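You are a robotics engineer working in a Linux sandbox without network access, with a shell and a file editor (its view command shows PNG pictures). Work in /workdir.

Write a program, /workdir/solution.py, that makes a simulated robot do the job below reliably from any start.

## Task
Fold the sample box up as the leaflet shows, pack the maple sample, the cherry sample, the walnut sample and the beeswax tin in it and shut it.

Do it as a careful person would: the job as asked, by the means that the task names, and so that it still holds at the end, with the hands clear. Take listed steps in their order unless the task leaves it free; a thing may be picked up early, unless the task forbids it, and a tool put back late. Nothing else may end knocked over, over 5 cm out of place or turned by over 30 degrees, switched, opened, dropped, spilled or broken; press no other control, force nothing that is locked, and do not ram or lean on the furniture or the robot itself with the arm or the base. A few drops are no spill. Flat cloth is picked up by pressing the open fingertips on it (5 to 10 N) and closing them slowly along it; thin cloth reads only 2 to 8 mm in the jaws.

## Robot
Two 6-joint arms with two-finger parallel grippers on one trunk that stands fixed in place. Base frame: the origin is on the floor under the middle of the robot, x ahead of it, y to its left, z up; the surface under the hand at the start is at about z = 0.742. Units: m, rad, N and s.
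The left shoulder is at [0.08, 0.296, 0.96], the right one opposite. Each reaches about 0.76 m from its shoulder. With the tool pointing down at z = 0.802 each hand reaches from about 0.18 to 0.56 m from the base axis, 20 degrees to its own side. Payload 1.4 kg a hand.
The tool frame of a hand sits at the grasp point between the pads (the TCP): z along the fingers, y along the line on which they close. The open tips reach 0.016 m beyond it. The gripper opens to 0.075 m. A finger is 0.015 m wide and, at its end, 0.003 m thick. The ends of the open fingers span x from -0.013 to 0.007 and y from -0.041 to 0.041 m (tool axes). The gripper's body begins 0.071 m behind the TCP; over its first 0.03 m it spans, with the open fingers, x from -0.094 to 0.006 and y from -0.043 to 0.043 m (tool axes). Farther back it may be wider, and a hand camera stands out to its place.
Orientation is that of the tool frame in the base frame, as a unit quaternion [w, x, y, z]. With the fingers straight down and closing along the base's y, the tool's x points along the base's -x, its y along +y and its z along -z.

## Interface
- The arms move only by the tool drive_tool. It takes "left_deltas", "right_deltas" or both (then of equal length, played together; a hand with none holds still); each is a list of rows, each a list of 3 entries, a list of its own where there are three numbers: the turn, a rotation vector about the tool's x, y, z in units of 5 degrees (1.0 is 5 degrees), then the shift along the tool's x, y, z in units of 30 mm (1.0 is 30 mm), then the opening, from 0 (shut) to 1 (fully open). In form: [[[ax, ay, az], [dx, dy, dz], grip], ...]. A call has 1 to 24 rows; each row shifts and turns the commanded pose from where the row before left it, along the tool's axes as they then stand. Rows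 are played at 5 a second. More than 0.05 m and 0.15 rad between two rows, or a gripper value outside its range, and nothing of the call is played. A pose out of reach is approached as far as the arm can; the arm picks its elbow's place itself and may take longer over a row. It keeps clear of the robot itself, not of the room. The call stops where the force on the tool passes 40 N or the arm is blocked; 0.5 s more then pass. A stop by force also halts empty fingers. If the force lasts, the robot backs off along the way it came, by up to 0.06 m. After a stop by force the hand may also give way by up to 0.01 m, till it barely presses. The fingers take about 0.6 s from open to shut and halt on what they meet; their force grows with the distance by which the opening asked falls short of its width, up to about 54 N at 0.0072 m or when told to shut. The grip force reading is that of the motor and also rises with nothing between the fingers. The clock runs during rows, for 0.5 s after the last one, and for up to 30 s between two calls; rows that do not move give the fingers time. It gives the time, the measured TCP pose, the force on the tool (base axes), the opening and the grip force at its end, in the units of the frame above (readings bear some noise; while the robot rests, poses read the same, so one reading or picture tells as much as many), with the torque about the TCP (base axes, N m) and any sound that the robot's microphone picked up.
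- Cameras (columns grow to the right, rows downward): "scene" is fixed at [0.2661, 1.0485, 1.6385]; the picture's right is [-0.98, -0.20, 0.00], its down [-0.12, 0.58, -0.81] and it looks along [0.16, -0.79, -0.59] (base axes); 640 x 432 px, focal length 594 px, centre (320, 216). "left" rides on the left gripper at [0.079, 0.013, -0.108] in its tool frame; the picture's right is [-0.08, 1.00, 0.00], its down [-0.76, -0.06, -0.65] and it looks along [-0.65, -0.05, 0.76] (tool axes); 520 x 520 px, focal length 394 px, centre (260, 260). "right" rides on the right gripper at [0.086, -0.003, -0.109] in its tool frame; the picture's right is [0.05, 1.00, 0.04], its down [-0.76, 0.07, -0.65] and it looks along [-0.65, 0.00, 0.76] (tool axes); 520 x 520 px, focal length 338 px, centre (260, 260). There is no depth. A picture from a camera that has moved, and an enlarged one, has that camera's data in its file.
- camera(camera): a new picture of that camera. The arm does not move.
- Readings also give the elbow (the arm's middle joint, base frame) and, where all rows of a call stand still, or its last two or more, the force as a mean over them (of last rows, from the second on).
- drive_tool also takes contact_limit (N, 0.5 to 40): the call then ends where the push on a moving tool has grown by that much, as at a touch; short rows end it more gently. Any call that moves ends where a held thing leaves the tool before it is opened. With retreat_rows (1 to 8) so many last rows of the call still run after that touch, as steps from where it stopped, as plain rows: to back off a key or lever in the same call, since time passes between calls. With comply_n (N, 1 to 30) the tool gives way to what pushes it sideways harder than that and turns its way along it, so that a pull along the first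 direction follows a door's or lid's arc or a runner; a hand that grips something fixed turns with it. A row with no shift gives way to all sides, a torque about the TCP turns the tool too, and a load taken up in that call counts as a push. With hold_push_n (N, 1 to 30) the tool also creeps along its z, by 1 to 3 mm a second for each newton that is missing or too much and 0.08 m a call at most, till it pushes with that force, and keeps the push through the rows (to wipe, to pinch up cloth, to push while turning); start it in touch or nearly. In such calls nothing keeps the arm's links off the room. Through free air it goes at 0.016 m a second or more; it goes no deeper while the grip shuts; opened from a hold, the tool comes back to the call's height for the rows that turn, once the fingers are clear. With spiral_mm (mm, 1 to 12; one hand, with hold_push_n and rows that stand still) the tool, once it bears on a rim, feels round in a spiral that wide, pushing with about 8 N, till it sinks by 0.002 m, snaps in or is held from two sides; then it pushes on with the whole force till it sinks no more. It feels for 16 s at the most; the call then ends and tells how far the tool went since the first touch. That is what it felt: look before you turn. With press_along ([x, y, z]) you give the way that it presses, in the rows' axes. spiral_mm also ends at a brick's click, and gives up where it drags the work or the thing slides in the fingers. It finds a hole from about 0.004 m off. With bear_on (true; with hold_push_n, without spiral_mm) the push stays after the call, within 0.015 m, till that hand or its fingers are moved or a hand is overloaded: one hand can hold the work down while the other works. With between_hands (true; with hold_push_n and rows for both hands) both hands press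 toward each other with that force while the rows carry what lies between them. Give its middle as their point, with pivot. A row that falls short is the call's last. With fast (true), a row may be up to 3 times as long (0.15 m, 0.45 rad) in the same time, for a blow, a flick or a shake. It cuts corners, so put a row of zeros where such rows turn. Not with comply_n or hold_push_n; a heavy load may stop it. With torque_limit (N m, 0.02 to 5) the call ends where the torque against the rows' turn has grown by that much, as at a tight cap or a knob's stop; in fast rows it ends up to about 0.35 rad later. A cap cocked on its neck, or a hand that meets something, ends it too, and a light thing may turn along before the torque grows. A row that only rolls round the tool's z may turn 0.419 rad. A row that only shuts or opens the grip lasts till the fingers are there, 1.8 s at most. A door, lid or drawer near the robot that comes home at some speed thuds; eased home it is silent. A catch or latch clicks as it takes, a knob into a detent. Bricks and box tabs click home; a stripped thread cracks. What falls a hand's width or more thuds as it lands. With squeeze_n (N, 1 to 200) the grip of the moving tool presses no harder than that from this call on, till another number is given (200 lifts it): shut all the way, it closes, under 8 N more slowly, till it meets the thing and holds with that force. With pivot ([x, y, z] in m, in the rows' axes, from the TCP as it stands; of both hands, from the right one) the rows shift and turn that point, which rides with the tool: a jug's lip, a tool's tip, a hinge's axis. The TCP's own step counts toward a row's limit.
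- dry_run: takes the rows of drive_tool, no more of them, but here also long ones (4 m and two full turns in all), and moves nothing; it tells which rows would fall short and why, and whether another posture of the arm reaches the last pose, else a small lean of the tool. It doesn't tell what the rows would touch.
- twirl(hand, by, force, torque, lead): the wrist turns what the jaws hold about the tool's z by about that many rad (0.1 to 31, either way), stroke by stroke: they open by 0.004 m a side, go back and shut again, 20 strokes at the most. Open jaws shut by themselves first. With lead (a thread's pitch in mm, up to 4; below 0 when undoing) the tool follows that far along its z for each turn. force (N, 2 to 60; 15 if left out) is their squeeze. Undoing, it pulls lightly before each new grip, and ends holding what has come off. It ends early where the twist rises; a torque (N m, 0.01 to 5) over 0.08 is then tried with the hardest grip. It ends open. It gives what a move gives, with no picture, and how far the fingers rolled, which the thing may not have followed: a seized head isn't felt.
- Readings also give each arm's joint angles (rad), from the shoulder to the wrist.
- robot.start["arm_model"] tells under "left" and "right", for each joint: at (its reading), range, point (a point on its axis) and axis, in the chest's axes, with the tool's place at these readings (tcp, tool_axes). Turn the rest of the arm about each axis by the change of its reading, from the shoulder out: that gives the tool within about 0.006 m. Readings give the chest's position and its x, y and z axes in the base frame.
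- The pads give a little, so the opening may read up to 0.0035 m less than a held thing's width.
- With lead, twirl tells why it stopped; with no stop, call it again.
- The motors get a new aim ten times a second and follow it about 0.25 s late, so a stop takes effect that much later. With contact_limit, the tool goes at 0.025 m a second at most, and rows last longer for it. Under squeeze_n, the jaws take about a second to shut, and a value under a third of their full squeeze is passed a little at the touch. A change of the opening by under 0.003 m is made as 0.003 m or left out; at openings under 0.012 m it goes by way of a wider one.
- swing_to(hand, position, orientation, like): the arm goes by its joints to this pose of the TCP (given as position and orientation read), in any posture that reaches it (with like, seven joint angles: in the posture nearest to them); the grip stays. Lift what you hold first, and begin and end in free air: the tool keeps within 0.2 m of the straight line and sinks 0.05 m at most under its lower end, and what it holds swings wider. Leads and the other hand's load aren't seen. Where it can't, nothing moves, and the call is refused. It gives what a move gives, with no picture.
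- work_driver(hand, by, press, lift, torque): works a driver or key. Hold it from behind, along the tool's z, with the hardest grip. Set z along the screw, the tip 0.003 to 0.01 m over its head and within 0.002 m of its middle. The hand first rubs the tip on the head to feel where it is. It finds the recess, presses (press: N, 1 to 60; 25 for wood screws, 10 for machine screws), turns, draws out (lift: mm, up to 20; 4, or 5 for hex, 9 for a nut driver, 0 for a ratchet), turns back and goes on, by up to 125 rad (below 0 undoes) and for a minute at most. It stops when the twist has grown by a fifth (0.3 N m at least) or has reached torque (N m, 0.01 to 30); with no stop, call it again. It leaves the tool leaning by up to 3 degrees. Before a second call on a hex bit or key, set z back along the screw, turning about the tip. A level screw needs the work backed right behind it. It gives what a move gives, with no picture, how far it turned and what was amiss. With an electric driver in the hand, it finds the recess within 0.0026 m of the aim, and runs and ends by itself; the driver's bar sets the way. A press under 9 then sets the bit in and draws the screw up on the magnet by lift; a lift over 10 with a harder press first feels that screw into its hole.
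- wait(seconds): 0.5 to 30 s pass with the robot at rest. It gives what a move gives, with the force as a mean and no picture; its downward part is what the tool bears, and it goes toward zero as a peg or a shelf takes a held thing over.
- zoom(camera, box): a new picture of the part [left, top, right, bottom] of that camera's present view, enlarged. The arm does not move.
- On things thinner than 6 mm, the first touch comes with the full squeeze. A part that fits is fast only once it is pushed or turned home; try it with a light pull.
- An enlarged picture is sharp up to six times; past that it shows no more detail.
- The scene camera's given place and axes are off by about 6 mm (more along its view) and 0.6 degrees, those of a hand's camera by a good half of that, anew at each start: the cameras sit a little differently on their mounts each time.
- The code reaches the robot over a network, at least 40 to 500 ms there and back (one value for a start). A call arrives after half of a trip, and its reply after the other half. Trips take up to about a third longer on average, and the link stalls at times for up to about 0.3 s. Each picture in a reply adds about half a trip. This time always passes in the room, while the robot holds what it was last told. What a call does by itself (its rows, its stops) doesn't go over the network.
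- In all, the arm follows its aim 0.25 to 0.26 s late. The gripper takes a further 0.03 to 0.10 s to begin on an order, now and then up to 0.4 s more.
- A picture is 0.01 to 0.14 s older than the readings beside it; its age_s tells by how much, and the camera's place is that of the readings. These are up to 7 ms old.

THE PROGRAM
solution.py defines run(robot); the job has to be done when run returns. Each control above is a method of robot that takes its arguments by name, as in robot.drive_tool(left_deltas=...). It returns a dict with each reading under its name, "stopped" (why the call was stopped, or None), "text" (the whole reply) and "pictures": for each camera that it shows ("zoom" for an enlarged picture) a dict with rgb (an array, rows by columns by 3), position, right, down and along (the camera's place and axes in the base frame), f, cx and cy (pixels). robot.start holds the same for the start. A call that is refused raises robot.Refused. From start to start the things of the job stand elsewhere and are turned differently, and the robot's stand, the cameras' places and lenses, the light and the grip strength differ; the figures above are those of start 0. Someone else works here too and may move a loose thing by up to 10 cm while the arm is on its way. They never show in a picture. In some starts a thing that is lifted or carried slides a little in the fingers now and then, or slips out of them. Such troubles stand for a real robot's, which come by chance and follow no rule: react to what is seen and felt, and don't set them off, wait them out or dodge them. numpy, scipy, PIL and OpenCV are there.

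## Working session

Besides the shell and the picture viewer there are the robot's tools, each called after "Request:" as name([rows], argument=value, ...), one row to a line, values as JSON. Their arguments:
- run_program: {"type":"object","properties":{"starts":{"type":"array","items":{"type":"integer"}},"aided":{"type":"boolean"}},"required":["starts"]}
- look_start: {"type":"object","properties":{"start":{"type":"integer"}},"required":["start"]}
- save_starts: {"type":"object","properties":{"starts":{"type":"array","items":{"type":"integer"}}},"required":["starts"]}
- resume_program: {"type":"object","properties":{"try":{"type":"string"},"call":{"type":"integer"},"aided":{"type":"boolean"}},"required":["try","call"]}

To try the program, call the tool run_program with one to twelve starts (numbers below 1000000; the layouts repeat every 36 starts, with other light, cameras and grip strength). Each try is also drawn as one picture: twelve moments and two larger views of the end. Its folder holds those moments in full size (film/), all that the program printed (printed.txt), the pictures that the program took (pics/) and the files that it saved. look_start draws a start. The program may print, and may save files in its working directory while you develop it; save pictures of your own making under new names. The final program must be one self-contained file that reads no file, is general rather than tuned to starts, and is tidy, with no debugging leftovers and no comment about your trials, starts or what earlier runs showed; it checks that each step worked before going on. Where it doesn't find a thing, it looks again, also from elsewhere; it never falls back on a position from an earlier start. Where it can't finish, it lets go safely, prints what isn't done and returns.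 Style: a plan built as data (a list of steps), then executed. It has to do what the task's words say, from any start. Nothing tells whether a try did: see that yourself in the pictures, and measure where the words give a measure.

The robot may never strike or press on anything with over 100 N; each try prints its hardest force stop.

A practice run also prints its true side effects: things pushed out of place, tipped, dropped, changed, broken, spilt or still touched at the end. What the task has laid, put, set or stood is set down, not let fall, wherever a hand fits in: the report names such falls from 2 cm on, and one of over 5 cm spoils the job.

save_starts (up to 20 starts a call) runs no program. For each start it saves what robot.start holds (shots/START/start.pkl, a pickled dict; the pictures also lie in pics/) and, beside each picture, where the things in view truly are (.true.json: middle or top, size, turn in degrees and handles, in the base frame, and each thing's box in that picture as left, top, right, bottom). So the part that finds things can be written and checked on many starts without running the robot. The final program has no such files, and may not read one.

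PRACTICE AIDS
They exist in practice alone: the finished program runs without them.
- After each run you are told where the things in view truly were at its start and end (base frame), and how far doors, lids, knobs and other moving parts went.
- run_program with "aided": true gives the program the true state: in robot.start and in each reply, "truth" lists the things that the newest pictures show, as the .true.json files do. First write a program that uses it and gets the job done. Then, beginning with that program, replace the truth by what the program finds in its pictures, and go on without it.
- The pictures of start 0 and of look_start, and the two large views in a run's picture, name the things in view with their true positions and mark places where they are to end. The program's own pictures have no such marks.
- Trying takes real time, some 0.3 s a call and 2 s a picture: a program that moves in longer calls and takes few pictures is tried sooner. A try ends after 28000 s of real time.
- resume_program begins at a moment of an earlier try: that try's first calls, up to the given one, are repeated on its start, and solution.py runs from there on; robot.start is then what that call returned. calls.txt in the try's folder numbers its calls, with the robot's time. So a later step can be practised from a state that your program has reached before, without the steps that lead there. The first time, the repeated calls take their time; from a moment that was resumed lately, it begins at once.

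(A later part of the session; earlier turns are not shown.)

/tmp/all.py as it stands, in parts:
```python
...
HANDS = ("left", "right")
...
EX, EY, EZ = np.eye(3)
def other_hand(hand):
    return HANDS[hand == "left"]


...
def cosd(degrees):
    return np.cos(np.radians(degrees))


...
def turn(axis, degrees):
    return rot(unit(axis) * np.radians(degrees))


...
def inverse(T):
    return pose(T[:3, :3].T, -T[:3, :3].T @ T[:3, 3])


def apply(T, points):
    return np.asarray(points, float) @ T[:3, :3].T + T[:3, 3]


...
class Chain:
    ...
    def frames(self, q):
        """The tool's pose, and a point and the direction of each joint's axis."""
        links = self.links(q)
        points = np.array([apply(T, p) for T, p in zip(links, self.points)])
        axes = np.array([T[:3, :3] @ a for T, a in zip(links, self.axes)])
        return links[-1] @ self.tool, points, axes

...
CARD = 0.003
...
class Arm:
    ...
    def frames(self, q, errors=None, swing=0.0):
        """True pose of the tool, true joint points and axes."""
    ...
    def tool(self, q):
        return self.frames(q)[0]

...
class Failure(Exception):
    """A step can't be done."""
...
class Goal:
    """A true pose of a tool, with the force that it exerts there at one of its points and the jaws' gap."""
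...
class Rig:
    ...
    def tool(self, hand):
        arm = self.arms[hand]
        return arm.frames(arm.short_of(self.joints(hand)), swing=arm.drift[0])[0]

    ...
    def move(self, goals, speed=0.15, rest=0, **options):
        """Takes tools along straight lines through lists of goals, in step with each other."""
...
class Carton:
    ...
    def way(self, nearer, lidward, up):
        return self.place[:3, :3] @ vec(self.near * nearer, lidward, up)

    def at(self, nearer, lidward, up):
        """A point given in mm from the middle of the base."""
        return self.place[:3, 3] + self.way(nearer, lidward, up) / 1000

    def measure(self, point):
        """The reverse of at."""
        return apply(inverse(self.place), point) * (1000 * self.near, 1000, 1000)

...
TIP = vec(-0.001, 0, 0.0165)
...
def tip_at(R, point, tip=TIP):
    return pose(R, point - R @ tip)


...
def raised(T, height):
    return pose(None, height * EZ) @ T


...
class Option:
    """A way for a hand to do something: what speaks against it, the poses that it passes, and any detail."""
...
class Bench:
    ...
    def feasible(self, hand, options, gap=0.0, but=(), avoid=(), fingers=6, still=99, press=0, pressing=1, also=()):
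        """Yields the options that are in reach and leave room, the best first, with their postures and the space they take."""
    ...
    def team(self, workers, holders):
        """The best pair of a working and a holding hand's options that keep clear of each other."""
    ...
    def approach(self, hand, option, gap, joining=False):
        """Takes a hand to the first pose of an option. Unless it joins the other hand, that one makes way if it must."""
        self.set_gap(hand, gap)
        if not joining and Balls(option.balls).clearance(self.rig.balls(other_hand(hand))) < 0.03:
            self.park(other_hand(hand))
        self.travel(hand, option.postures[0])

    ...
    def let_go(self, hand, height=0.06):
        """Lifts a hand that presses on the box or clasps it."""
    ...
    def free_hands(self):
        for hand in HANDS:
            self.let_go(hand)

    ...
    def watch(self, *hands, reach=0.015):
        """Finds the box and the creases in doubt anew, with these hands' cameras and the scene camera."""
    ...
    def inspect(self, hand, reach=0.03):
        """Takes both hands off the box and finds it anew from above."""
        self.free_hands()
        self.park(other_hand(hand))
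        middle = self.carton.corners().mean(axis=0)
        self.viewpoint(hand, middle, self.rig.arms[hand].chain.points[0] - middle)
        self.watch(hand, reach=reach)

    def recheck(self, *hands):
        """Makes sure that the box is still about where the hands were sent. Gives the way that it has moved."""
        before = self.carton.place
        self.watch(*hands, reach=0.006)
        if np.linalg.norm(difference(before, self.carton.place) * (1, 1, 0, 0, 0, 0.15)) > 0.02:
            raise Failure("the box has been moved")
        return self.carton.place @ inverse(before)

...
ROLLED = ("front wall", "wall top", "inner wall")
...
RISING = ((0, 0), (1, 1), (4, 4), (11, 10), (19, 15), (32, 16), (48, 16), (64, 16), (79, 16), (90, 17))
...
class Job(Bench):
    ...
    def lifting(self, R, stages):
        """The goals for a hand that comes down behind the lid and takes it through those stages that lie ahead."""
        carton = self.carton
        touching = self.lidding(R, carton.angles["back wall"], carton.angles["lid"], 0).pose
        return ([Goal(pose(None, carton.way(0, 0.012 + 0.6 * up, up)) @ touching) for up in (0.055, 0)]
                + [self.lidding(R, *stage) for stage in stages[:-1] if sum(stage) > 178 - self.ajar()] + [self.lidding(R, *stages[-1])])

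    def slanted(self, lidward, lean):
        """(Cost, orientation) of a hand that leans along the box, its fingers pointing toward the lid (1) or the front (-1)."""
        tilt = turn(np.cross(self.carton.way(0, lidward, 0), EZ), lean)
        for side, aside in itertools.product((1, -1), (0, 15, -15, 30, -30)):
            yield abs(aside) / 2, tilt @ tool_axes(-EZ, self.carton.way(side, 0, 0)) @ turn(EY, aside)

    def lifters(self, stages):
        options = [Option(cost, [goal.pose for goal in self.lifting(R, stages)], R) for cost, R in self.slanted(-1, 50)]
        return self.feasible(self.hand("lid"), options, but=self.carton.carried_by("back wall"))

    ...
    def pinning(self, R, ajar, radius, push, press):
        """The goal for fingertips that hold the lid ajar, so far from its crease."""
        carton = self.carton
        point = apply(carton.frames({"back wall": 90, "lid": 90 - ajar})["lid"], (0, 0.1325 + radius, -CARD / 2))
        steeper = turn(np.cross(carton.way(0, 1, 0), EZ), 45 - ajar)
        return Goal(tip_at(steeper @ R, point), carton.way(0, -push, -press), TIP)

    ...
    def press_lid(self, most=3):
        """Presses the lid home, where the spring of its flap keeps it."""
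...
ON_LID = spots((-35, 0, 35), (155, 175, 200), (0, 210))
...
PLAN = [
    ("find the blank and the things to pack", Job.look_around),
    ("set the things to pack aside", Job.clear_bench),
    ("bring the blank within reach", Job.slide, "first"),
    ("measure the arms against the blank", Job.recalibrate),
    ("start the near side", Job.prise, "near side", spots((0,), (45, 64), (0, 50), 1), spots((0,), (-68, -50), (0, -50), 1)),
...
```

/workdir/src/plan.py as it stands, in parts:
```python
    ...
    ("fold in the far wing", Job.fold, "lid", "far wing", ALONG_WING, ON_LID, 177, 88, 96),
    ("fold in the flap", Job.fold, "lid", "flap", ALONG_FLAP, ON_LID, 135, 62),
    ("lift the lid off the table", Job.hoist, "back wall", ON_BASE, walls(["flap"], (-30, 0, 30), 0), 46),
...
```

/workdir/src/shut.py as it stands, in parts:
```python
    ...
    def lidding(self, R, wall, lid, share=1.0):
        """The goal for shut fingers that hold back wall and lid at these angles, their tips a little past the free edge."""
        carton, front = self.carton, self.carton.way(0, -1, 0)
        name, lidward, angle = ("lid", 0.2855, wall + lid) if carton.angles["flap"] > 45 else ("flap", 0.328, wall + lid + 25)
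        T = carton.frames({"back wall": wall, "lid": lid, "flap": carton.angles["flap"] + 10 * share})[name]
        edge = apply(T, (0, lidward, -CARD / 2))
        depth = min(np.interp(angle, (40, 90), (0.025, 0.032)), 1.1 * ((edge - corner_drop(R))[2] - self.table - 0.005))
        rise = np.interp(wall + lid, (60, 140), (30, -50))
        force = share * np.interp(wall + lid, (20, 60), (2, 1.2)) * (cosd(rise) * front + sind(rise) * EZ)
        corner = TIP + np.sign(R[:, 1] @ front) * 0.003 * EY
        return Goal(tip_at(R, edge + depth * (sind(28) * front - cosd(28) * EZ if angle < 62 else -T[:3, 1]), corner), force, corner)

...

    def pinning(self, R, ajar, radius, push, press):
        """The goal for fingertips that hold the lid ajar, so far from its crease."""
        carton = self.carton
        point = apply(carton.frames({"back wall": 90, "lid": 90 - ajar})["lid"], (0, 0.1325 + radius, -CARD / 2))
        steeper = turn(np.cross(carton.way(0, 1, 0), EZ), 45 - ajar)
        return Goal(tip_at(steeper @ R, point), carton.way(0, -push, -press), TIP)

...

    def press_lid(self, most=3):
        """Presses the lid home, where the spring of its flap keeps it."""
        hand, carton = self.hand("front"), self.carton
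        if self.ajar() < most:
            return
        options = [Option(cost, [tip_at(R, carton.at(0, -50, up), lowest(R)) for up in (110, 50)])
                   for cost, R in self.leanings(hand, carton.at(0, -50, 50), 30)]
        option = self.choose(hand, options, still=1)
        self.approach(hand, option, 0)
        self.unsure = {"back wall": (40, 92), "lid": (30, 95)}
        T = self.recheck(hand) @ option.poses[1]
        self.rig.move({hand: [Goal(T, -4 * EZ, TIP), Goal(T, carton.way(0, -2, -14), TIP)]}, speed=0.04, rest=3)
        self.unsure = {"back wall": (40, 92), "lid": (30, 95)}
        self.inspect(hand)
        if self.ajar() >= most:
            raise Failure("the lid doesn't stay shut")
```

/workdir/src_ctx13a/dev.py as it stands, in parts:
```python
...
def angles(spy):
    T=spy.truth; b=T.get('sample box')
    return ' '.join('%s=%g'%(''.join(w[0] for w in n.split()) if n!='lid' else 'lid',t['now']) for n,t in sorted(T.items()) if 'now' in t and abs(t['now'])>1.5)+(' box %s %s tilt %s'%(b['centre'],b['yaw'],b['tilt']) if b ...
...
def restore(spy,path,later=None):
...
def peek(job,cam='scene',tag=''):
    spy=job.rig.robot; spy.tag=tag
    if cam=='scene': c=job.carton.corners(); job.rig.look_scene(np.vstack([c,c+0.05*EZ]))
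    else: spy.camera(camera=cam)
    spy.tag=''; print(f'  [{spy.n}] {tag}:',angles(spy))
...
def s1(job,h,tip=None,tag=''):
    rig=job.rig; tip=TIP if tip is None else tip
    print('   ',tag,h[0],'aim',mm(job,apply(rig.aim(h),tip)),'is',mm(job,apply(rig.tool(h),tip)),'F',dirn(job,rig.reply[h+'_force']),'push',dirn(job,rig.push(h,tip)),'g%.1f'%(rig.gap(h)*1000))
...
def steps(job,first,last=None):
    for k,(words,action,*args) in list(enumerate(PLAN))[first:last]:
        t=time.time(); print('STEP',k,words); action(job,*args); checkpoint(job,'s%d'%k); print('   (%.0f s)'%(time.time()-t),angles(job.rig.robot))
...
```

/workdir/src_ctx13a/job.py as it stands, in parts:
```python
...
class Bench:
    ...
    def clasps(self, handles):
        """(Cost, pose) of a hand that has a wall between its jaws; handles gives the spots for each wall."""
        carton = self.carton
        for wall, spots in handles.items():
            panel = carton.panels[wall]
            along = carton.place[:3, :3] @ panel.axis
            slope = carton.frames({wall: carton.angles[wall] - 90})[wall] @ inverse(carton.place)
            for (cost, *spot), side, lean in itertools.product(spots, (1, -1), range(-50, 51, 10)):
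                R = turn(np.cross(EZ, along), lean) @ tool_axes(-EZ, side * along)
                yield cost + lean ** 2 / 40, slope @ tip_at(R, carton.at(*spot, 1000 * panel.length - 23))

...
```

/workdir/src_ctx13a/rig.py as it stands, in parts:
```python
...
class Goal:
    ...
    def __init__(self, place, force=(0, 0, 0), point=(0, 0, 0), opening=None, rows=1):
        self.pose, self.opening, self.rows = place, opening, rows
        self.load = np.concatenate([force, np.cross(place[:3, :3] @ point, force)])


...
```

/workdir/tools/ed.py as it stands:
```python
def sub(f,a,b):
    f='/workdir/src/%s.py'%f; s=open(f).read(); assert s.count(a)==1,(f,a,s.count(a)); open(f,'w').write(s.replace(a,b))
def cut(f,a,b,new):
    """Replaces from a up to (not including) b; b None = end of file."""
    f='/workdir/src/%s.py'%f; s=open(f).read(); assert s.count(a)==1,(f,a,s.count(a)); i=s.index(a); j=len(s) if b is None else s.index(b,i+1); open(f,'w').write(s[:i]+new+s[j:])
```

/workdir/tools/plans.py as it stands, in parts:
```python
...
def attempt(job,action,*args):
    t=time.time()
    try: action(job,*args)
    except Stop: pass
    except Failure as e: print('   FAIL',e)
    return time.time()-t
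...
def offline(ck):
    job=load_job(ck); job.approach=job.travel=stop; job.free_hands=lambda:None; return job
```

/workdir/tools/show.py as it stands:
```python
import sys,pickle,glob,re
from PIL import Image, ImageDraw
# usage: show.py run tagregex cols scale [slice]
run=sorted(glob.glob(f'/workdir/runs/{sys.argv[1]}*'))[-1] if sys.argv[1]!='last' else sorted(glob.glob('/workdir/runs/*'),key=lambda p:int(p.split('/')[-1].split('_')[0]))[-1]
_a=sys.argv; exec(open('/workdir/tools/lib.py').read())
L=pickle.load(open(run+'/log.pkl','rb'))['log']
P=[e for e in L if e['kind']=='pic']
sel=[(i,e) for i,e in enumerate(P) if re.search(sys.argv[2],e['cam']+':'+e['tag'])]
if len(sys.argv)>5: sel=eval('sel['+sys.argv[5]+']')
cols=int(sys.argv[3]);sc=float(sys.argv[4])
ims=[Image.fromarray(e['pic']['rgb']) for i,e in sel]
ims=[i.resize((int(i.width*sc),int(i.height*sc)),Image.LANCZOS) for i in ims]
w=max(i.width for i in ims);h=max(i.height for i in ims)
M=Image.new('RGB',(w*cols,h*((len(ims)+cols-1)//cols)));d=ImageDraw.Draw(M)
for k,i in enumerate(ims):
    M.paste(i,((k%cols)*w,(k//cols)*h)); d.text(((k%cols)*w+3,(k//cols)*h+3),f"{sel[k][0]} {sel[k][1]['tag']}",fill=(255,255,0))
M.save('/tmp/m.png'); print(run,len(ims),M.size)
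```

View /tmp/m.png

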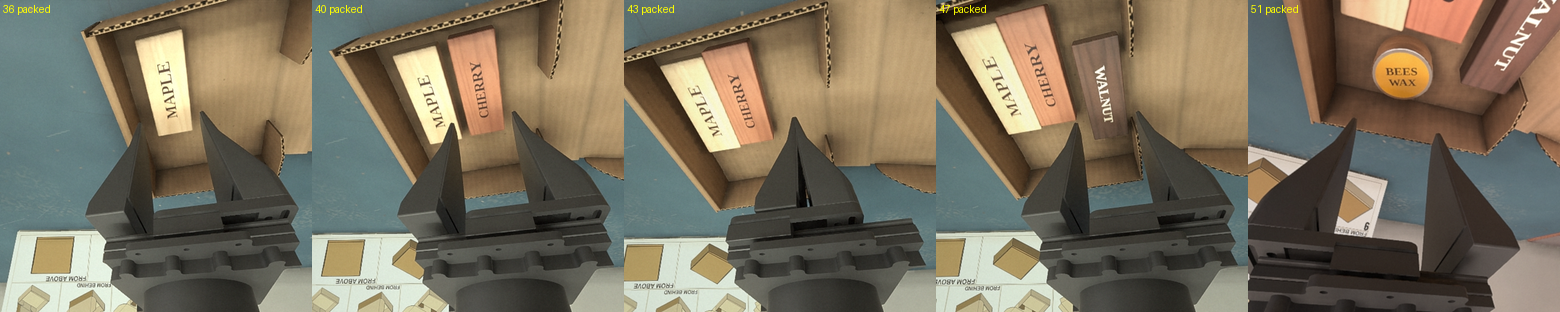

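```bash
cd /workdir
sed -n 3,70p runs/110_start39/printed.txt | cut -c1-200
```

```text
STEP 21 lay the lid back
   work cost 0 room 1.00 at (-0 143 56) lean 0 z (-0 0) q (30 38 83 55 88 1) q3>83  
   hold cost 0 room 1.00 at (-0 -78 28) lean 1 z (-0 1) q (28 45 73 62 88 24) q3>73 apart 50 total 0 
  [546] watch  fit 330/395 moved [-1.  0.] -0.1 err [-5. -1.  3.] tilt 0
  [551] watch  fit 259/343 moved [-1. -4.] 0.5 err [-7. -1.  3.] tilt 0
     l aim [ -0.  165.    1.5] is [  2.4 166.4   0.5] F [ 1.3 -0.4 12.1] push [ -0.1  -0.2 -11.6] g0.0
  [553] lid: fw=89.6 iw=99.3 lbe=90 lfe=89.6 llw=21.1 rbe=90.5 rlw=18.1 wt=81.1 box [0.407, -0.014, 0.746] 5.0 tilt 0
   right cost 18 room 1.00 at (86 -43 155) lean 20 z (-26 22) q (41 9 109 42 87 -4) q3>109  
  [559] watch bw=3(2.0)[25/25] lid=2(None)[7/10] fit 527/677 moved [3. 1.] -0.0 err [-3. -1.  3.] tilt 0
CHECKPOINT s21 call 559 clock 1374.4
   (48 s) bw=2 fw=89.5 iw=98.3 lbe=90 lfe=89.6 llw=21.1 ls=91.5 rbe=90.5 rs=91.4 wt=80.8 box [0.407, -0.014, 0.746] 5.0 tilt 0
STEP 22 fold in the near wing
   work cost 37 room 0.92 at (108 252 -1) lean 30 z (-0 -50) q (5 -9 146 33 59 -82) q3>138  
   hold cost 45 room 1.00 at (-4 158 4) lean 30 z (-33 37) q (49 51 77 21 86 42) q3>74 apart 38 total 83 
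  [565] watch nbe=85(90.0)[16/22] fit 246/358 moved [-3. -1.] -0.1 err [-6. -2. -3.] tilt 3
    60 l aim [114.8 252.   25. ] is [120.1 250.5  24.9] F [ 5.2  0.4 -1.9] push [-4.5  0.5  0.9] g43.2
     ~ 70 is 57 r 35 ff [-3.9  0.   0.7] push [-4.3  0.9  2.1] 55.3
     ~ 67 is 61 r 34 ff [-5.2  0.   0.9] push [-5.9 -0.4 -1.4] 58.5
     ~ 71 is 89 r 31 ff [-5.9  0.   1. ] push [-5.4 -1.2 -3.3] 88.8
     ~ 99 is 107 r 31 ff [-5.4  0.  -2.3] push [-4.7  0.1 -2.3] 106.8
     ~ 117 is 124 r 31 ff [-4.8  0.  -4.2] push [-4.3  0.3 -3.5] 123.4
     ~ 134 is 140 r 31 ff [-3.4  0.  -5.4] push [-2.7  0.8 -3.3] 140.1
     ~ 150 is 153 r 31 ff [-1.8  0.  -6.2] push [-1.5  0.4 -5.4] 153.0
     ~ 163 is 165 r 30 ff [-0.4  0.  -7.3] push [-0.3  0.5 -5.8] 165.3
     ~ 175 is 172 r 28 ff [ 1.3 -0.  -8.1] push [ 0.9 -0.5 -9.4] 172.0
  [578] peak: bw=2.1 iw=98.3 lbe=90 llw=172 ls=91.5 lf=20.8 rbe=90.5 rlw=18.1 rs=91.3 box [0.407, -0.014, 0.752] 5.0 tilt 3
  [581] watch bw=-2(2.1)[25/25] nbe=84(90.0)[10/14] nwing=100(100.9)[57/63] fit 273/371 moved [0. 1.] -0.2 err [-6. -1. -3.] tilt 3
  [585] watch bw=-2(2.1)[24/25] nbe=83(90.0)[9/12] nwing=92(93.3)[34/41] fwing=14(18.1)[47/47] fit 247/351 moved [-0.  0.] -0.1 err [-6. -1. -3.] tilt 3
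CHECKPOINT s22 call 585 clock 1453.3
   (112 s) bw=2.1 iw=98.3 lbe=90 llw=93.3 ls=91.5 lf=20.8 rbe=90.5 rlw=18.1 rs=91.3 box [0.407, -0.014, 0.752] 5.0 tilt 3
STEP 23 fold in the far wing
   work cost 17 room 1.00 at (-109 252 -2) lean 20 z (0 -34) q (-7 40 87 50 69 84) q3>87  
   hold cost 34 room 0.97 at (33 157 2) lean 20 z (-21 27) q (50 49 81 29 87 85) q3>78 apart 36 total 51 
  [592] watch bw=-2(2.8)[0/0] nbe=83(90.0)[0/0] fwing=15(18.1)[46/47] fit 206/258 moved [-2.  2.] 0.2 err [-8.  1. -4.] tilt 4
    60 l aim [-114.6  252.    24.2] is [-117.2  247.8   25.8] F [-6.6  0.4 -1.4] push [4.4 1.  0.5] g42.5
     ~ 70 is 67 r 34 ff [ 3.9 -0.   0.7] push [3.9 0.8 0.3] 64.9
     ~ 77 is 81 r 33 ff [ 4.4 -0.   0.8] push [ 3.5  0.1 -0.8] 80.2
     ~ 91 is 101 r 32 ff [ 4.9 -0.  -1.3] push [ 4.1  0.3 -2.2] 100.3
     ~ 111 is 135 r 32 ff [ 4.9 -0.  -3.4] push [ 4.   1.  -2.2] 134.1
     ~ 145 is 162 r 33 ff [ 2.4 -0.  -6.1] push [ 2.9  1.4 -3.1] 161.5
     ~ 172 is 174 r 32 ff [-0.7  0.  -6.9] push [-0.7  0.3 -5.9] 172.0
  [602] peak: bw=2.8 iw=98.3 lbe=90 llw=93.3 ls=91.5 lf=20.8 rbe=90.5 rlw=172 rs=91.3 box [0.408, -0.014, 0.753] 5.0 tilt 4
  [605] watch bw=-2(2.8)[0/0] nbe=83(90.0)[0/0] fwing=100(100.6)[47/65] fit 205/279 moved [-0.  1.] -0.0 err [-9.  2. -4.] tilt 4
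  [610] watch bw=-2(2.8)[0/0] nbe=83(90.0)[0/0] fwing=90(91.2)[19/36] fit 175/251 moved [-0.  1.] 0.0 err [-9.  3. -4.] tilt 4
CHECKPOINT s23 call 610 clock 1536.7
   (113 s) bw=2.8 iw=98.3 lbe=90 llw=93.3 ls=91.5 lf=20.8 rbe=90.5 rlw=91.2 rs=91.3 box [0.408, -0.014, 0.753] 5.0 tilt 4
STEP 24 fold in the flap
   work cost 3 room 1.00 at (0 301 -0) lean 10 z (17 -0) q (-0 33 96 58 88 1) q3>96  
   hold cost 35 room 0.94 at (33 157 2) lean 20 z (-21 27) q (51 49 80 29 87 85) q3>77 apart 37 total 38 
  [616] watch bw=-1(3.5)[7/7] nbe=83(90.0)[0/0] fit 275/317 moved [-0. -5.] 0.1 err [-9. -2. -5.] tilt 5
    60 l aim [ -0.  308.4  22.9] is [ -0.2 309.   23.9] F [-0.2  4.9 -0.7] push [ 0.2 -5.3  0.3] g43.7
     ~ 70 is 76 r 31 ff [ 0.  -4.9  0.9] push [-0.  -4.2 -1.1] 75.1
     ~ 86 is 92 r 30 ff [ 0.  -4.7  0.3] push [-0.  -3.7 -0.8] 91.0
     ~ 102 is 123 r 30 ff [ 0.  -6.4 -3.1] push [-0.2 -4.2 -2.3] 121.8
     ~ 133 is 155 r 30 ff [ 0.  -4.6 -7. ] push [-0.4 -2.9 -3.2] 154.4
  [623] peak: bw=3.5 iw=98.3 lbe=90 llw=93.3 ls=91.4 lf=154.4 rbe=90.5 rlw=91.2 rs=91.3 box [0.408, -0.014, 0.754] 5.0 tilt 5
  [626] watch bw=-1(3.5)[7/8] flap=83(85.3)[54/98] nbe=83(90.0)[0/0] fbe=86(90.5)[15/26] fit 211/297 moved [-0.  4.] 0.0 err [-10.   2.  -5.] tilt 5
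CHECKPOINT s24 call 626 clock 1594.4
   (78 s) bw=3.5 iw=98.3 lbe=90 llw=93.3 ls=91.4 lf=85.3 rbe=90.5 rlw=91.2 rs=91.3 box [0.408, -0.014, 0.754] 5.0 tilt 5
STEP 25 lift the lid off the table
   work cost 6 room 1.00 at (-30 288 19) lean 12 z (-17 -12) q (-2 21 113 32 82 1) q3>69  
   hold cost 16 room 1.00 at (33 17 2) lean 10 z (-13 11) q (38 37 100 32 87 84) q3>97 apart 31 total 25 
  [633] watch bw=-0(3.9)[16/16] lid=-3(2.5)[3/7] flap=79(85.3)[40/78] nbe=83(90.0)[0/0] fbe=87(90.5)[9/19] fwing=65(91.2)[2/31] fit 142/245 moved [  6. -10.] 0.5 err [-4. -7.  3.] tilt 0
     l aim [-30.  210.6 162.2] is [-27.3 209.2 164. ] F [ 2.5  2.1 -1.8] push [-0.7  0.8 -0.2] g2.4
  [636] lever: bw=46.8 fw=89.5 iw=98.3 lbe=90 ls=91.4 lid=8.7 lf=73.4 rbe=90.5 rlw=91.2 wt=80.8 box [0.408, -0.015, 0.746] 5.0 tilt 0
  [640] watch bw=14(11.6)[19/20] lid=2(None)[29/32] nbe=83(90.0)[3/3] fit 297/372 moved [-5.  6.] -0.3 err [-9. -0.  3.] tilt 0
CHECKPOINT s25 call 640 clock 1628.3
   (45 s) bw=11.6 fw=89.5 iw=98.3 lbe=90 ls=91.4 lf=77.1 rbe=90.5 rlw=91.2 rs=91.3 wt=80.8 box [0.408, -0.015, 0.746] 5.0 tilt 0
```

```bash
cd /workdir && cat > /tmp/e.py <<'EOF'
exec(open('/workdir/tools/ed.py').read())
sub('shut','''("lid", 0.2855, wall + lid) if carton.angles["flap"] > 45 else ("flap", 0.328, wall + lid + 25)''',
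 '''("lid", 0.2855, wall + lid) if steep else ("flap", 0.328, wall + lid + 25)''')
sub('shut','''        name, lidward, angle = ("lid"''','''        steep = 180 - self.ajar() + carton.angles["flap"] > 46
        name, lidward, angle = ("lid"''')
cut('shut','    def pinning(self','    def press_lid(','''    def pinning(self, R, ajar, radius, push, press, gap=0.046):
        """The goal for a hand with one fingertip on the lid, so far from its crease, and the other behind the back wall."""
        carton = self.carton
        point = apply(carton.frames({"back wall": 90, "lid": 90 - ajar})["lid"], (0, 0.1325 + radius, -CARD / 2))
        tip = TIP + np.sign(R[2, 1]) * gap / 2 * EY
        steeper = turn(np.cross(carton.way(0, 1, 0), EZ), 14)
        return Goal(tip_at(steeper @ R, point, tip), carton.way(0, -push, -press), tip, gap)

    def tucking(self, R, lidward, up, push=0.0, press=0.0):
        """The goal for the upper corner of shut fingertips that point at the front of the box."""
        corner = TIP + np.sign(R[2, 1]) * 0.003 * EY
        return Goal(tip_at(R, self.carton.at(0, lidward, up), corner), self.carton.way(0, push, -press), corner)

    def lower_lid(self, S):
        """Lets the lid down till its flap hangs a little over the front wall."""
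        hand, rig, carton, aim = self.hand("lid"), self.rig, self.carton, 26
        carton.angles.update({"back wall": 89, "lid": 64})
        for _ in range(4):
            goal = self.pinning(S, aim, 0.036 / cosd(aim), 1.5, 5)
            rig.move({hand: goal}, speed=0.04, rest=1)
            s1(self, hand, goal.point); peek(self, tag='lid') #D
            self.unsure = {"back wall": (60, 92), "lid": (30, 92), "flap": (25, 105)}
            self.watch(other_hand(hand), reach=0.03)
            if abs(apply(inverse(carton.frames()["lid"]) @ rig.tool(hand), goal.point)[2]) > 0.012:
                break
            if abs(self.ajar() - 26) < 5:
                return
            aim += 0.8 * (26 - self.ajar())
        raise Failure("the lid doesn't come down")

    def bend_flap_in(self, R, S):
        """Bends the hanging flap in, a little harder each time, till the other hand can press it down behind the front wall."""
        hand, holder, rig, carton = self.hand("front"), self.hand("lid"), self.rig, self.carton
        ajar, rest, on_lid, tip = self.ajar(), carton.angles["flap"], rig.tool(holder), self.pinning(S, 0, 0, 0, 0).point

        def work(*stages):
            goals = {hand: [], holder: []}
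            for opening, angle, push, press in stages:
                T = carton.frames({"lid": carton.angles["lid"] + ajar - opening, "flap": angle})["flap"]
                spot = carton.measure(apply(T, (0, 0.3145, -CARD / 2)))
                goals[hand].append(self.tucking(R, spot[1], max(spot[2], 60), push, 0.3 * push))
                sunk = 0.0006 * (ajar - opening) * (press > 5)
                goals[holder].append(Goal(raised(on_lid, -sunk), carton.way(0, -max(push, 1.5), -press), tip))
            rig.move(goals, speed=0.03, rest=1)
            s1(self, hand, goals[hand][-1].point, '%.1f' % push); s1(self, holder, tip); peek(self, hand, 'lid') #D
            return spot[1] - carton.measure(apply(rig.tool(hand), goals[hand][-1].point))[1]

        work((ajar, rest - 25, 0, 5), (ajar, rest - 3, 0, 5), (ajar - 3, rest + 3, 1.2, 5), (21, (rest + 95) / 2, 2.8, 5))
        push = 4.0
        for _ in range(8):
            short = work((18, 102, push, 5))
            if short < 2:
                work((12, 98, push, 10), (0, 92, push, 20))
                if carton.measure(apply(rig.tool(holder), tip))[2] < 57:
                    rig.move({hand: [self.tucking(R, -80, 66), self.tucking(R, -135, 115)], holder: Goal(rig.aim(holder), -20 * EZ, tip)}, speed=0.08)
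                    return
            push += np.clip(0.25 * short, 0.6, 1.5)
        raise Failure("the flap doesn't go in")

    def tuck_flap(self):
        """Brings the lid over with one hand; the other steadies the box, then bends the flap in behind the front wall."""
        hand, holder, rig, carton = self.hand("front"), self.hand("lid"), self.rig, self.carton
        stages = (*RISING, (90, 30), (90, 45))
        if self.ajar() < 13:
            return
        self.free_hands()
        options = [Option(cost, [self.tucking(R, *spot).pose for spot in ((-135, 115), (-65, 80), (-74, 57))], R)
                   for cost, R in self.slanted(1, 45)]
        lifter, option = self.team(self.lifters(stages), self.feasible(hand, options, but=ROLLED, still=1))
        R, S = option.detail, lifter.detail
        self.approach(holder, lifter, 0)
        self.approach(hand, option, 0, joining=True)
        self.recheck(*HANDS)
        rig.move({hand: [self.tucking(R, -74, *stage) for stage in ((64,), (56,), (57, 1.5, 10))]}, speed=0.06)
        self.unsure = {"back wall": (0, 92), "lid": (-5, 92)}
        rig.move({holder: [*self.lifting(S, stages), self.pinning(S, 42, 0.08, 0.8, 2.5, 0), self.pinning(S, 42, 0.038, 1.5, 5)]}, speed=0.06)
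        s1(self, holder, self.pinning(S, 0, 0, 0, 0).point); s1(self, hand); peek(self, hand, 'lid') #D
        rig.move({holder: self.pinning(S, 33, 0.039, 1.5, 5)}, speed=0.04)
        rig.move({hand: [self.tucking(R, *spot) for spot in ((-74, 57), (-84, 62), (-125, 85), (-135, 115))]}, speed=0.1)
        self.lower_lid(S)
        self.unsure = {"back wall": (30, 92), "lid": (0, 95), "flap": (25, 105)}
        self.bend_flap_in(R, S)
        carton.angles.update({"back wall": 88, "lid": 90, "flap": 90})
        self.let_go(holder); peek(self, hand, 'lid'); rig.robot.wait(seconds=20); peek(self, hand, 'lid') #D
        self.inspect(hand)
        if self.ajar() >= 13:
            raise Failure("the flap doesn't stay behind the front wall")

''')
sub('rig','self.pose, self.opening, self.rows = place, opening, rows','self.pose, self.point, self.opening, self.rows = place, point, opening, rows')
sub('job','slope = carton.frames({wall: carton.angles[wall] - 90})[wall]','slope = carton.frames({wall: np.interp(carton.angles[wall], (40, 75, 180), (52, 75, 180)) - 90})[wall]')
sub('plan','ALONG_FLAP, ON_LID, 135, 62','ALONG_FLAP, ON_LID, 88, 37')
EOF
python3 /tmp/e.py && cat > exp/d3.py <<'EOF'


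def main(spy):
  job=restore(spy,'110/s23'); steps(job,24)
EOF
./mk d3 && cat > /tmp/t.py <<'EOF'
_name='x'; exec(open('/workdir/tools/plans.py').read())
for f in (40,48,56):
  for x in (0.395,0.434):
    job=offline('110/s24'); job.carton.place[0,3]=x; job.carton.angles['flap']=f
    print(f,x, attempt(job,*PLAN[25][1:]))
EOF
python3 /tmp/t.py
```

```text
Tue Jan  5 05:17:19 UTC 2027
   work cost 0 room 1.00 at (-0 297 15) lean 38 z (0 -61) q (-22 36 105 49 53 -25) q3>86  
   hold cost 7 room 1.00 at (-0 15 2) lean 0 z (-0 0) q (36 50 76 54 89 85) q3>72 apart 88 total 7 
40 0.395 2.0306615829467773
   work cost 0 room 1.00 at (-0 297 15) lean 38 z (0 -61) q (-20 42 94 52 52 -22) q3>73  
   hold cost 9 room 1.00 at (-4 19 2) lean 10 z (-14 10) q (42 54 67 48 89 -41) q3>63 apart 42 total 9 
40 0.434 2.0438075065612793
   work cost 0 room 1.00 at (-0 296 16) lean 33 z (0 -54) q (-19 32 107 46 57 -20) q3>84  
   hold cost 7 room 1.00 at (-0 15 2) lean 0 z (-0 0) q (36 50 76 54 89 85) q3>72 apart 80 total 7 
48 0.395 1.7448384761810303
   work cost 0 room 1.00 at (-0 296 16) lean 33 z (0 -54) q (-17 38 96 50 57 -18) q3>70  
   hold cost 9 room 1.00 at (-5 17 2) lean 10 z (-14 10) q (35 54 67 48 88 41) q3>63 apart 83 total 9 
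48 0.434 2.0135159492492676
   work cost 0 room 1.00 at (-0 294 17) lean 27 z (0 -46) q (-16 29 109 44 62 -16) q3>80  
   hold cost 7 room 1.00 at (-0 15 2) lean 0 z (-0 0) q (36 50 76 54 89 85) q3>72 apart 70 total 7 
56 0.395 1.6350972652435303
   work cost 0 room 1.00 at (-0 294 17) lean 27 z (0 -46) q (-14 36 98 48 62 -14) q3>66  
   hold cost 9 room 1.00 at (-5 17 2) lean 10 z (-14 10) q (35 54 67 48 88 41) q3>63 apart 63 total 9 
56 0.434 2.022468090057373
```

Request:
resume_program(try="110_start39", call=610, aided=true)

```text
start 39: the program ran to its end; ended at 1803 s after 125 calls; force stops 0; side effects: sample box lid is still touched; picture: runs/114_start39/film.png
truly, at the start (base frame, m): sample box middle [0.487, -0.193, 0.746], turned 19.0 degrees; maple sample middle [0.481, 0.333, 0.754], turned 123.0 degrees; sample box inside top [0.486, -0.191, 0.748], turned 19.0 degrees; cherry sample middle [0.578, 0.221, 0.754], turned -177.0 degrees; walnut sample middle [0.741, 0.145, 0.754], turned -32.0 degrees; beeswax tin middle [0.567, -0.548, 0.755], turned 15.0 degrees; sample box left side middle [0.371, -0.233, 0.746], turned to 0.0 degrees (shut 90.0, open 0.0); sample box left front ear middle [0.406, -0.335, 0.746], turned to -0.0 degrees (shut 90.0, open 0.0); sample box left back ear middle [0.336, -0.132, 0.746], turned to 0.0 degrees (shut 90.0, open 0.0); sample box front wall middle [0.522, -0.295, 0.746], turned to -0.0 degrees (shut 90.0, open 0.0); sample box back wall middle [0.452, -0.092, 0.746], turned to -0.0 degrees (shut 90.0, open 0.0); sample box wall top middle [0.531, -0.322, 0.746], turned to -0.0 degrees (shut 90.0, open 0.0); sample box left lid wing middle [0.312, -0.029, 0.746], turned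 to 0.0 degrees (shut 90.0, open 0.0); sample box inner wall middle [0.54, -0.349, 0.746], turned to -0.0 degrees (shut 90.0, open 0.0); sample box lid middle [0.418, 0.005, 0.746], turned to 0.0 degrees (shut 90.0, open 0.0); sample box right side middle [0.602, -0.153, 0.746], turned to 0.0 degrees (shut 90.0, open 0.0)
truly, at the end (base frame, m): sample box middle [0.408, -0.013, 0.746], turned 5.0 degrees; maple sample middle [0.382, -0.058, 0.757], turned -177.0 degrees; sample box inside top [0.407, -0.011, 0.748], turned 5.0 degrees; cherry sample middle [0.381, -0.017, 0.757], turned -177.0 degrees; walnut sample middle [0.401, 0.04, 0.757], turned 5.0 degrees; beeswax tin middle [0.462, -0.022, 0.758], turned 111.0 degrees; sample box back wall middle [0.401, 0.068, 0.772], turned to 90.5 degrees (shut 90.0, open 0.0); sample box lid middle [0.407, -0.003, 0.827], turned to 67.0 degrees (shut 90.0, open 0.0); sample box lid flap middle [0.414, -0.092, 0.847], turned to 46.5 degrees (shut 90.0, open 0.0); sample box left back ear middle [0.334, 0.059, 0.771], turned to 90.1 degrees (shut 90.0, open 0.0); sample box right back ear middle [0.468, 0.071, 0.771], turned to 90.4 degrees (shut 90.0, open 0.0); sample box wall top middle [0.414, -0.091, 0.798], turned to 80.8 degrees (shut 90.0, open 0.0); sample box front wall middle [0.415, -0.094, 0.772], turned to 89.5 degrees (shut 90.0, open 0.0); sample box inner wall middle [0.414, -0.087, 0.773], turned to 98.2 degrees (shut 90.0, open 0.0); sample box right lid wing middle [0.499, -0.005, 0.81], turned to 91.2 degrees (shut 90.0, open 0.0); sample box left side middle [0.312, -0.021, 0.772], turned to 91.4 degrees (shut 90.0, open 0.0)
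truly, parts that move: sample box left side turns from 90 (shut) to 0 (open) degrees: 0 at the start, 0 to 91.5 on the way, 91.4 at the end; sample box left front ear turns from 90 (shut) to 0 (open) degrees: -0 at the start, -0 to 89.6 on the way, 89.6 at the end; sample box left back ear turns from 90 (shut) to 0 (open) degrees: 0 at the start, 0 to 90.1 on the way, 90.1 at the end; sample box front wall turns from 90 (shut) to 0 (open) degrees: -0 at the start, -0 to 89.7 on the way, 89.5 at the end; sample box back wall turns from 90 (shut) to 0 (open) degrees: -0 at the start, -0 to 90.5 on the way, 90.5 at the end; sample box wall top turns from 90 (shut) to 0 (open) degrees: -0 at the start, -0 to 81.4 on the way, 80.8 at the end; sample box left lid wing turns from 90 (shut) to 0 (open) degrees: 0 at the start, 0 to 93.3 on the way, 93.3 at the end; sample box inner wall turns from 90 (shut) to 0 (open) degrees: -0 at the start, -0 to 99.3 on the way, 98.2 at the end
in lower_lid
    raise Failure("the lid doesn't come down")
sol.Failure: the lid doesn't come down
```

```bash
cd /workdir && ./o2 200 190 | grep -v -E ' cost |items|put |packed|CHECK' ; python3 tools/show.py 114 'lid' 6 0.5
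```

```text
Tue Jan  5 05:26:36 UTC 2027
/workdir/runs/114_start39
STEP 24 fold in the flap
  [616] watch bw=-2(3.5)[7/7] nbe=83(90.0)[0/0] fit 206/234 moved [ 1. -4.] 0.1 err [-8. -1. -5.] tilt 5
    60 l aim [ -0.  308.4  22.1] is [ -0.7 309.5  22.4] F [-0.7  4.  -0.6] push [ 0.2 -5.4  0.6] g43.7
  [621] peak: bw=3.5 lbe=90 llw=93.3 lf=90.3 rbe=90.5 rlw=91.2 box [0.408, -0.014, 0.754] 5.0 tilt 5
  [624] watch bw=-1(3.5)[7/7] flap=46(46.8)[76/85] nbe=83(90.0)[0/0] fit 182/215 moved [1. 2.] 0.1 err [-7.  1. -5.] tilt 5
   (64 s) bw=3.5 lbe=90 llw=93.3 lf=46.8 rbe=90.5 rlw=91.2 box [0.408, -0.014, 0.754] 5.0 tilt 5
STEP 25 lift the lid off the table
  [631] watch nbe=82(90.0)[12/17] fbe=87(90.5)[34/70] fit 289/448 moved [ 3. -0.] -0.5 err [-4.  1.  3.] tilt 0
     l aim [  0.  227.2 158.6] is [  2.1 220.4 157.5] F [-1.4 -0.7 -1.2] push [-0.6  1.5  1.4] g2.4
  [634] lever: bw=40.7 lbe=89.9 lid=7.8 lf=49.2 rbe=90.4 box [0.408, -0.013, 0.746] 5.0 tilt 0
  [638] watch bw=11(12.5)[19/19] lid=6(5.1)[2/2] flap=44(46.9)[67/78] nbe=84(89.9)[13/22] fit 239/295 moved [-1. -4.] 0.4 err [-5. -4.  3.] tilt 0
   (43 s) bw=12.5 lbe=89.9 lid=5.1 lf=46.9 rbe=90.4 box [0.408, -0.013, 0.746] 5.0 tilt 0
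STEP 26 pack the maple sample
    seen maple sample [ 1.  -0.8] 0.17 102.0
    took maple sample gap 40.3 [2.9 0.  4.1]
  [649] watch  fit 316/424 moved [1. 4.] 0.1 err [-5.  0.  3.] tilt 0
   (36 s) bw=12.5 lbe=89.9 llw=93.3 lid=5.1 rbe=90.4 box [0.408, -0.013, 0.746] 5.0 tilt 0
STEP 27 pack the cherry sample
    seen cherry sample [-2.3 -3.8] 0.14 101.0
    took cherry sample gap 40.1 [ 0.3 -0.   4.7]
  [667] watch  fit 397/528 moved [-0.  2.] 0.1 err [-5.  2.  3.] tilt 0
   (28 s) bw=12.5 lbe=89.9 llw=93.3 lid=5.1 rbe=90.4 box [0.408, -0.013, 0.746] 5.0 tilt 0
STEP 28 push the two samples together
  [676] watch  fit 322/433 moved [-2. -1.] -0.1 err [-7.  1.  3.] tilt 0
    pushed l aim [29.5 23.9 10. ] is [30.3 22.7  6.4] F [-0.4  0.2 -1.1] push [-0.2  0.2  1.5] g0.0
   (11 s) bw=12.5 lbe=89.9 llw=93.3 lid=5.1 rbe=90.4 box [0.408, -0.013, 0.746] 5.0 tilt 0
STEP 29 pack the walnut sample
    seen walnut sample [ 4.7 -1. ] 0.33 100.0
    took walnut sample gap 40.1 [2.1 0.  3. ]
  [692] watch  fit 279/355 moved [-1. -1.] 0.1 err [-8.  1.  3.] tilt 0
   (25 s) bw=12.5 lbe=89.9 llw=93.3 lid=5.1 rbe=90.4 box [0.408, -0.013, 0.746] 5.0 tilt 0
STEP 30 pack the beeswax tin
    seen beeswax tin [-4.5  1.8] 0.31 48.0
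    took beeswax tin gap 47.8 [ 0.1 -0.   5.2]
  [709] watch  fit 276/379 moved [ 1. -1.] -0.1 err [-7. -0.  3.] tilt 0
   (33 s) bw=12.5 lbe=89.9 lid=5.1 rbe=90.4 rlw=91.2 box [0.408, -0.013, 0.746] 5.0 tilt 0
STEP 31 bring the lid over and tuck its flap in
  [724] watch  fit 551/748 moved [1. 1.] -0.2 err [-5.  1.  3.] tilt 0
     l aim [ 0.  54.3 77.5] is [ 1.3 53.8 72.7] F [4.6 1.5 5.9] push [ 0.4 -0.1 -3.8] g46.3
     r aim [ -0.  -76.1  54.9] is [ -1.6 -76.9  53.9] F [-0.  -1.1  9.8] push [ 0.   1.2 -9.3] g0.0
  [729] lid: bw=90.5 lbe=90.1 llw=93.3 lid=51.2 lf=46.5 rbe=90.4 box [0.408, -0.013, 0.746] 5.0 tilt 0
     l aim [-0.  46.2 69.9] is [ 1.9 48.4 64.3] F [2.4 1.7 4.1] push [ 0.1 -0.6 -3.9] g46.3
  [733] lid: bw=90.5 lbe=90.1 llw=93.3 lid=67 lf=46.5 rbe=90.4 rlw=91.2 box [0.408, -0.013, 0.746] 5.0 tilt 0
  [735] watch bw=90(90.5)[14/14] lid=90(67.0)[23/23] flap=40(46.5)[43/45] fit 100/143 moved [1. 2.] 0.4 err [-5.  3.  3.] tilt 0
Traceback (most recent call last):
  File "solution.py", line 2654, in run
  File "solution.py", line 2698, in main
  File "solution.py", line 2688, in steps
  File "solution.py", line 2519, in tuck_flap
  File "solution.py", line 2468, in lower_lid
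sol.Failure: the lid doesn't come down
/workdir/runs/114_start39 2 (1920, 260)
```

View /tmp/m.png

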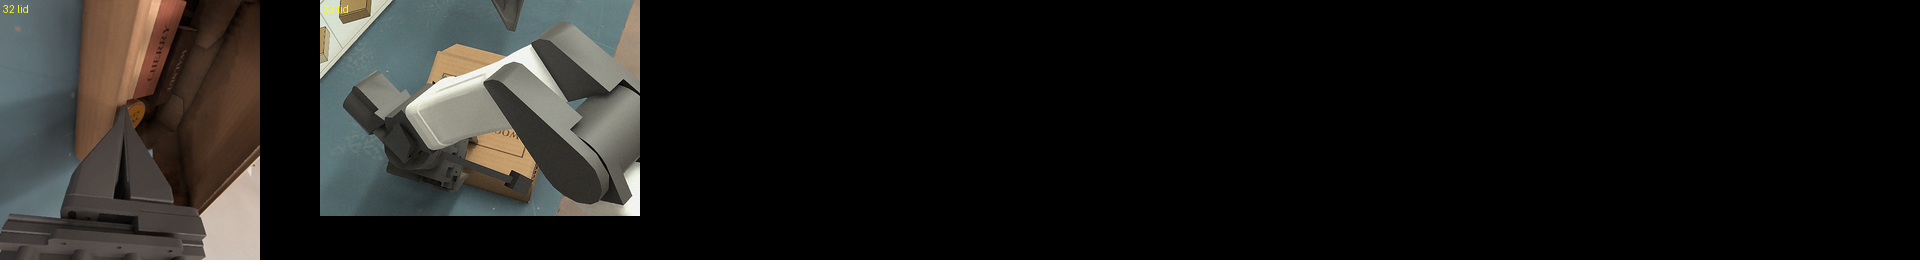

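```bash
cd /workdir && cat tools/retrack.py; cat tools/watch.py; python3 tools/watch.py 114 735
```

```text
# re-runs the tracker on logged watches: python3 tools/retrack.py RUN[:first-last] ...
exec(open('/workdir/tools/watch.py').read())
for r in sys.argv[1:]:
    r,_,span=r.partition(':'); lo,hi=map(int,span.split('-')) if span else (0,9999)
    out=[]
    for e,pics in watches(r):
        if not lo<=e['n']<=hi: continue
        old=e['before'][0]; c=Carton(old.place); c.angles=dict(old.angles); c.locked=getattr(old,'locked',set())
        if c.locked: c.angles.update({'wall top':81,'inner wall':98.5})
        vs=views_of(e,pics); tally=c.track(vs,e['unsure'],e['reach']); T=e['truth']; b=T.get('sample box')
        bad=['%s=%.0f(%.0f)'%(n,a,T[tname(c,n)]['now']) for n,a in c.angles.items() if 'now' in T.get(tname(c,n),{}) and abs(T[tname(c,n)]['now']-a)>4]
        out.append('%d:%s %d%% %s'%(e['n'],((c.place[:2,3]-b['centre'][:2])*1000).round().astype(int) if b else '',100*np.divide(*sum(tally.values())),' '.join(bad)))
    print(r,'| '.join(out))
# python3 tools/watch.py RUN N[,N..] : overlay of the tracked model on the pictures of a watch
exec(open('/workdir/tools/lib.py').read())
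def watches(r):
    L=load_log(r); out=[]
    for i,e in enumerate(L):
        if e['kind']=='watch':
            pics=[p for p in L[:i] if p['kind']=='pic'][-len(e['places']):]
            out.append((e,pics))
    return out
def views_of(e,pics,before=True):
    vs=[]
    for p,pl,h in zip(pics,e['before'][1] if before else e['places'],e['hidden']):
        v=View(p['pic'],p['cam'],pl.copy()); v.hidden=np.unpackbits(h)[:v.hidden.size].reshape(v.hidden.shape); vs.append(v)
    return vs
if _name=='__main__' and len(sys.argv)>2 and sys.argv[0].endswith('watch.py'):
    ims=[]
    for e,pics in watches(sys.argv[1]):
        if str(e['n']) in sys.argv[2].split(','):
            ims+=[overlay(e['after'],v,620/v.size[0],str(e['n'])) for v in views_of(e,pics,False)]
    montage(ims,2)
```

View /tmp/m.png

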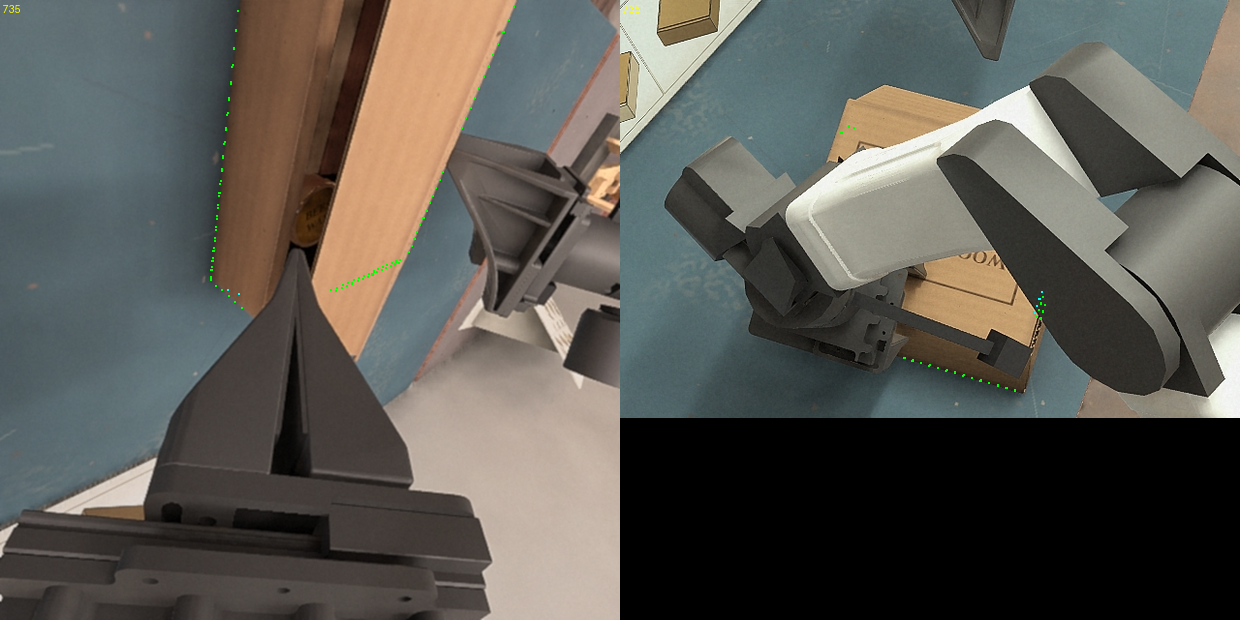

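```bash
cd /workdir && cat > /tmp/e.py <<'EOF'
exec(open('/workdir/tools/ed.py').read())
sub('shut','''{"back wall": (60, 92), "lid": (30, 92), "flap": (25, 105)}
            self.watch(other_hand(hand), reach=0.03)''','''{"back wall": (82, 92), "lid": (45, 80)}
            self.watch(other_hand(hand))''')
EOF
python3 /tmp/e.py && grep CHECK runs/114_start39/printed.txt && cat > exp/d2.py <<'EOF'


def main(spy):
  job=restore(spy,'114/s30'); steps(job,31)
EOF
./mk d2
```

```text
CHECKPOINT s24 call 624 clock 1584.6
CHECKPOINT s25 call 638 clock 1615.5
CHECKPOINT s26 call 656 clock 1652.3
CHECKPOINT s27 call 672 clock 1683.1
CHECKPOINT s28 call 683 clock 1697.9
CHECKPOINT s29 call 698 clock 1726.4
CHECKPOINT s30 call 716 clock 1763.5
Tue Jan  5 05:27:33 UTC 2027
```

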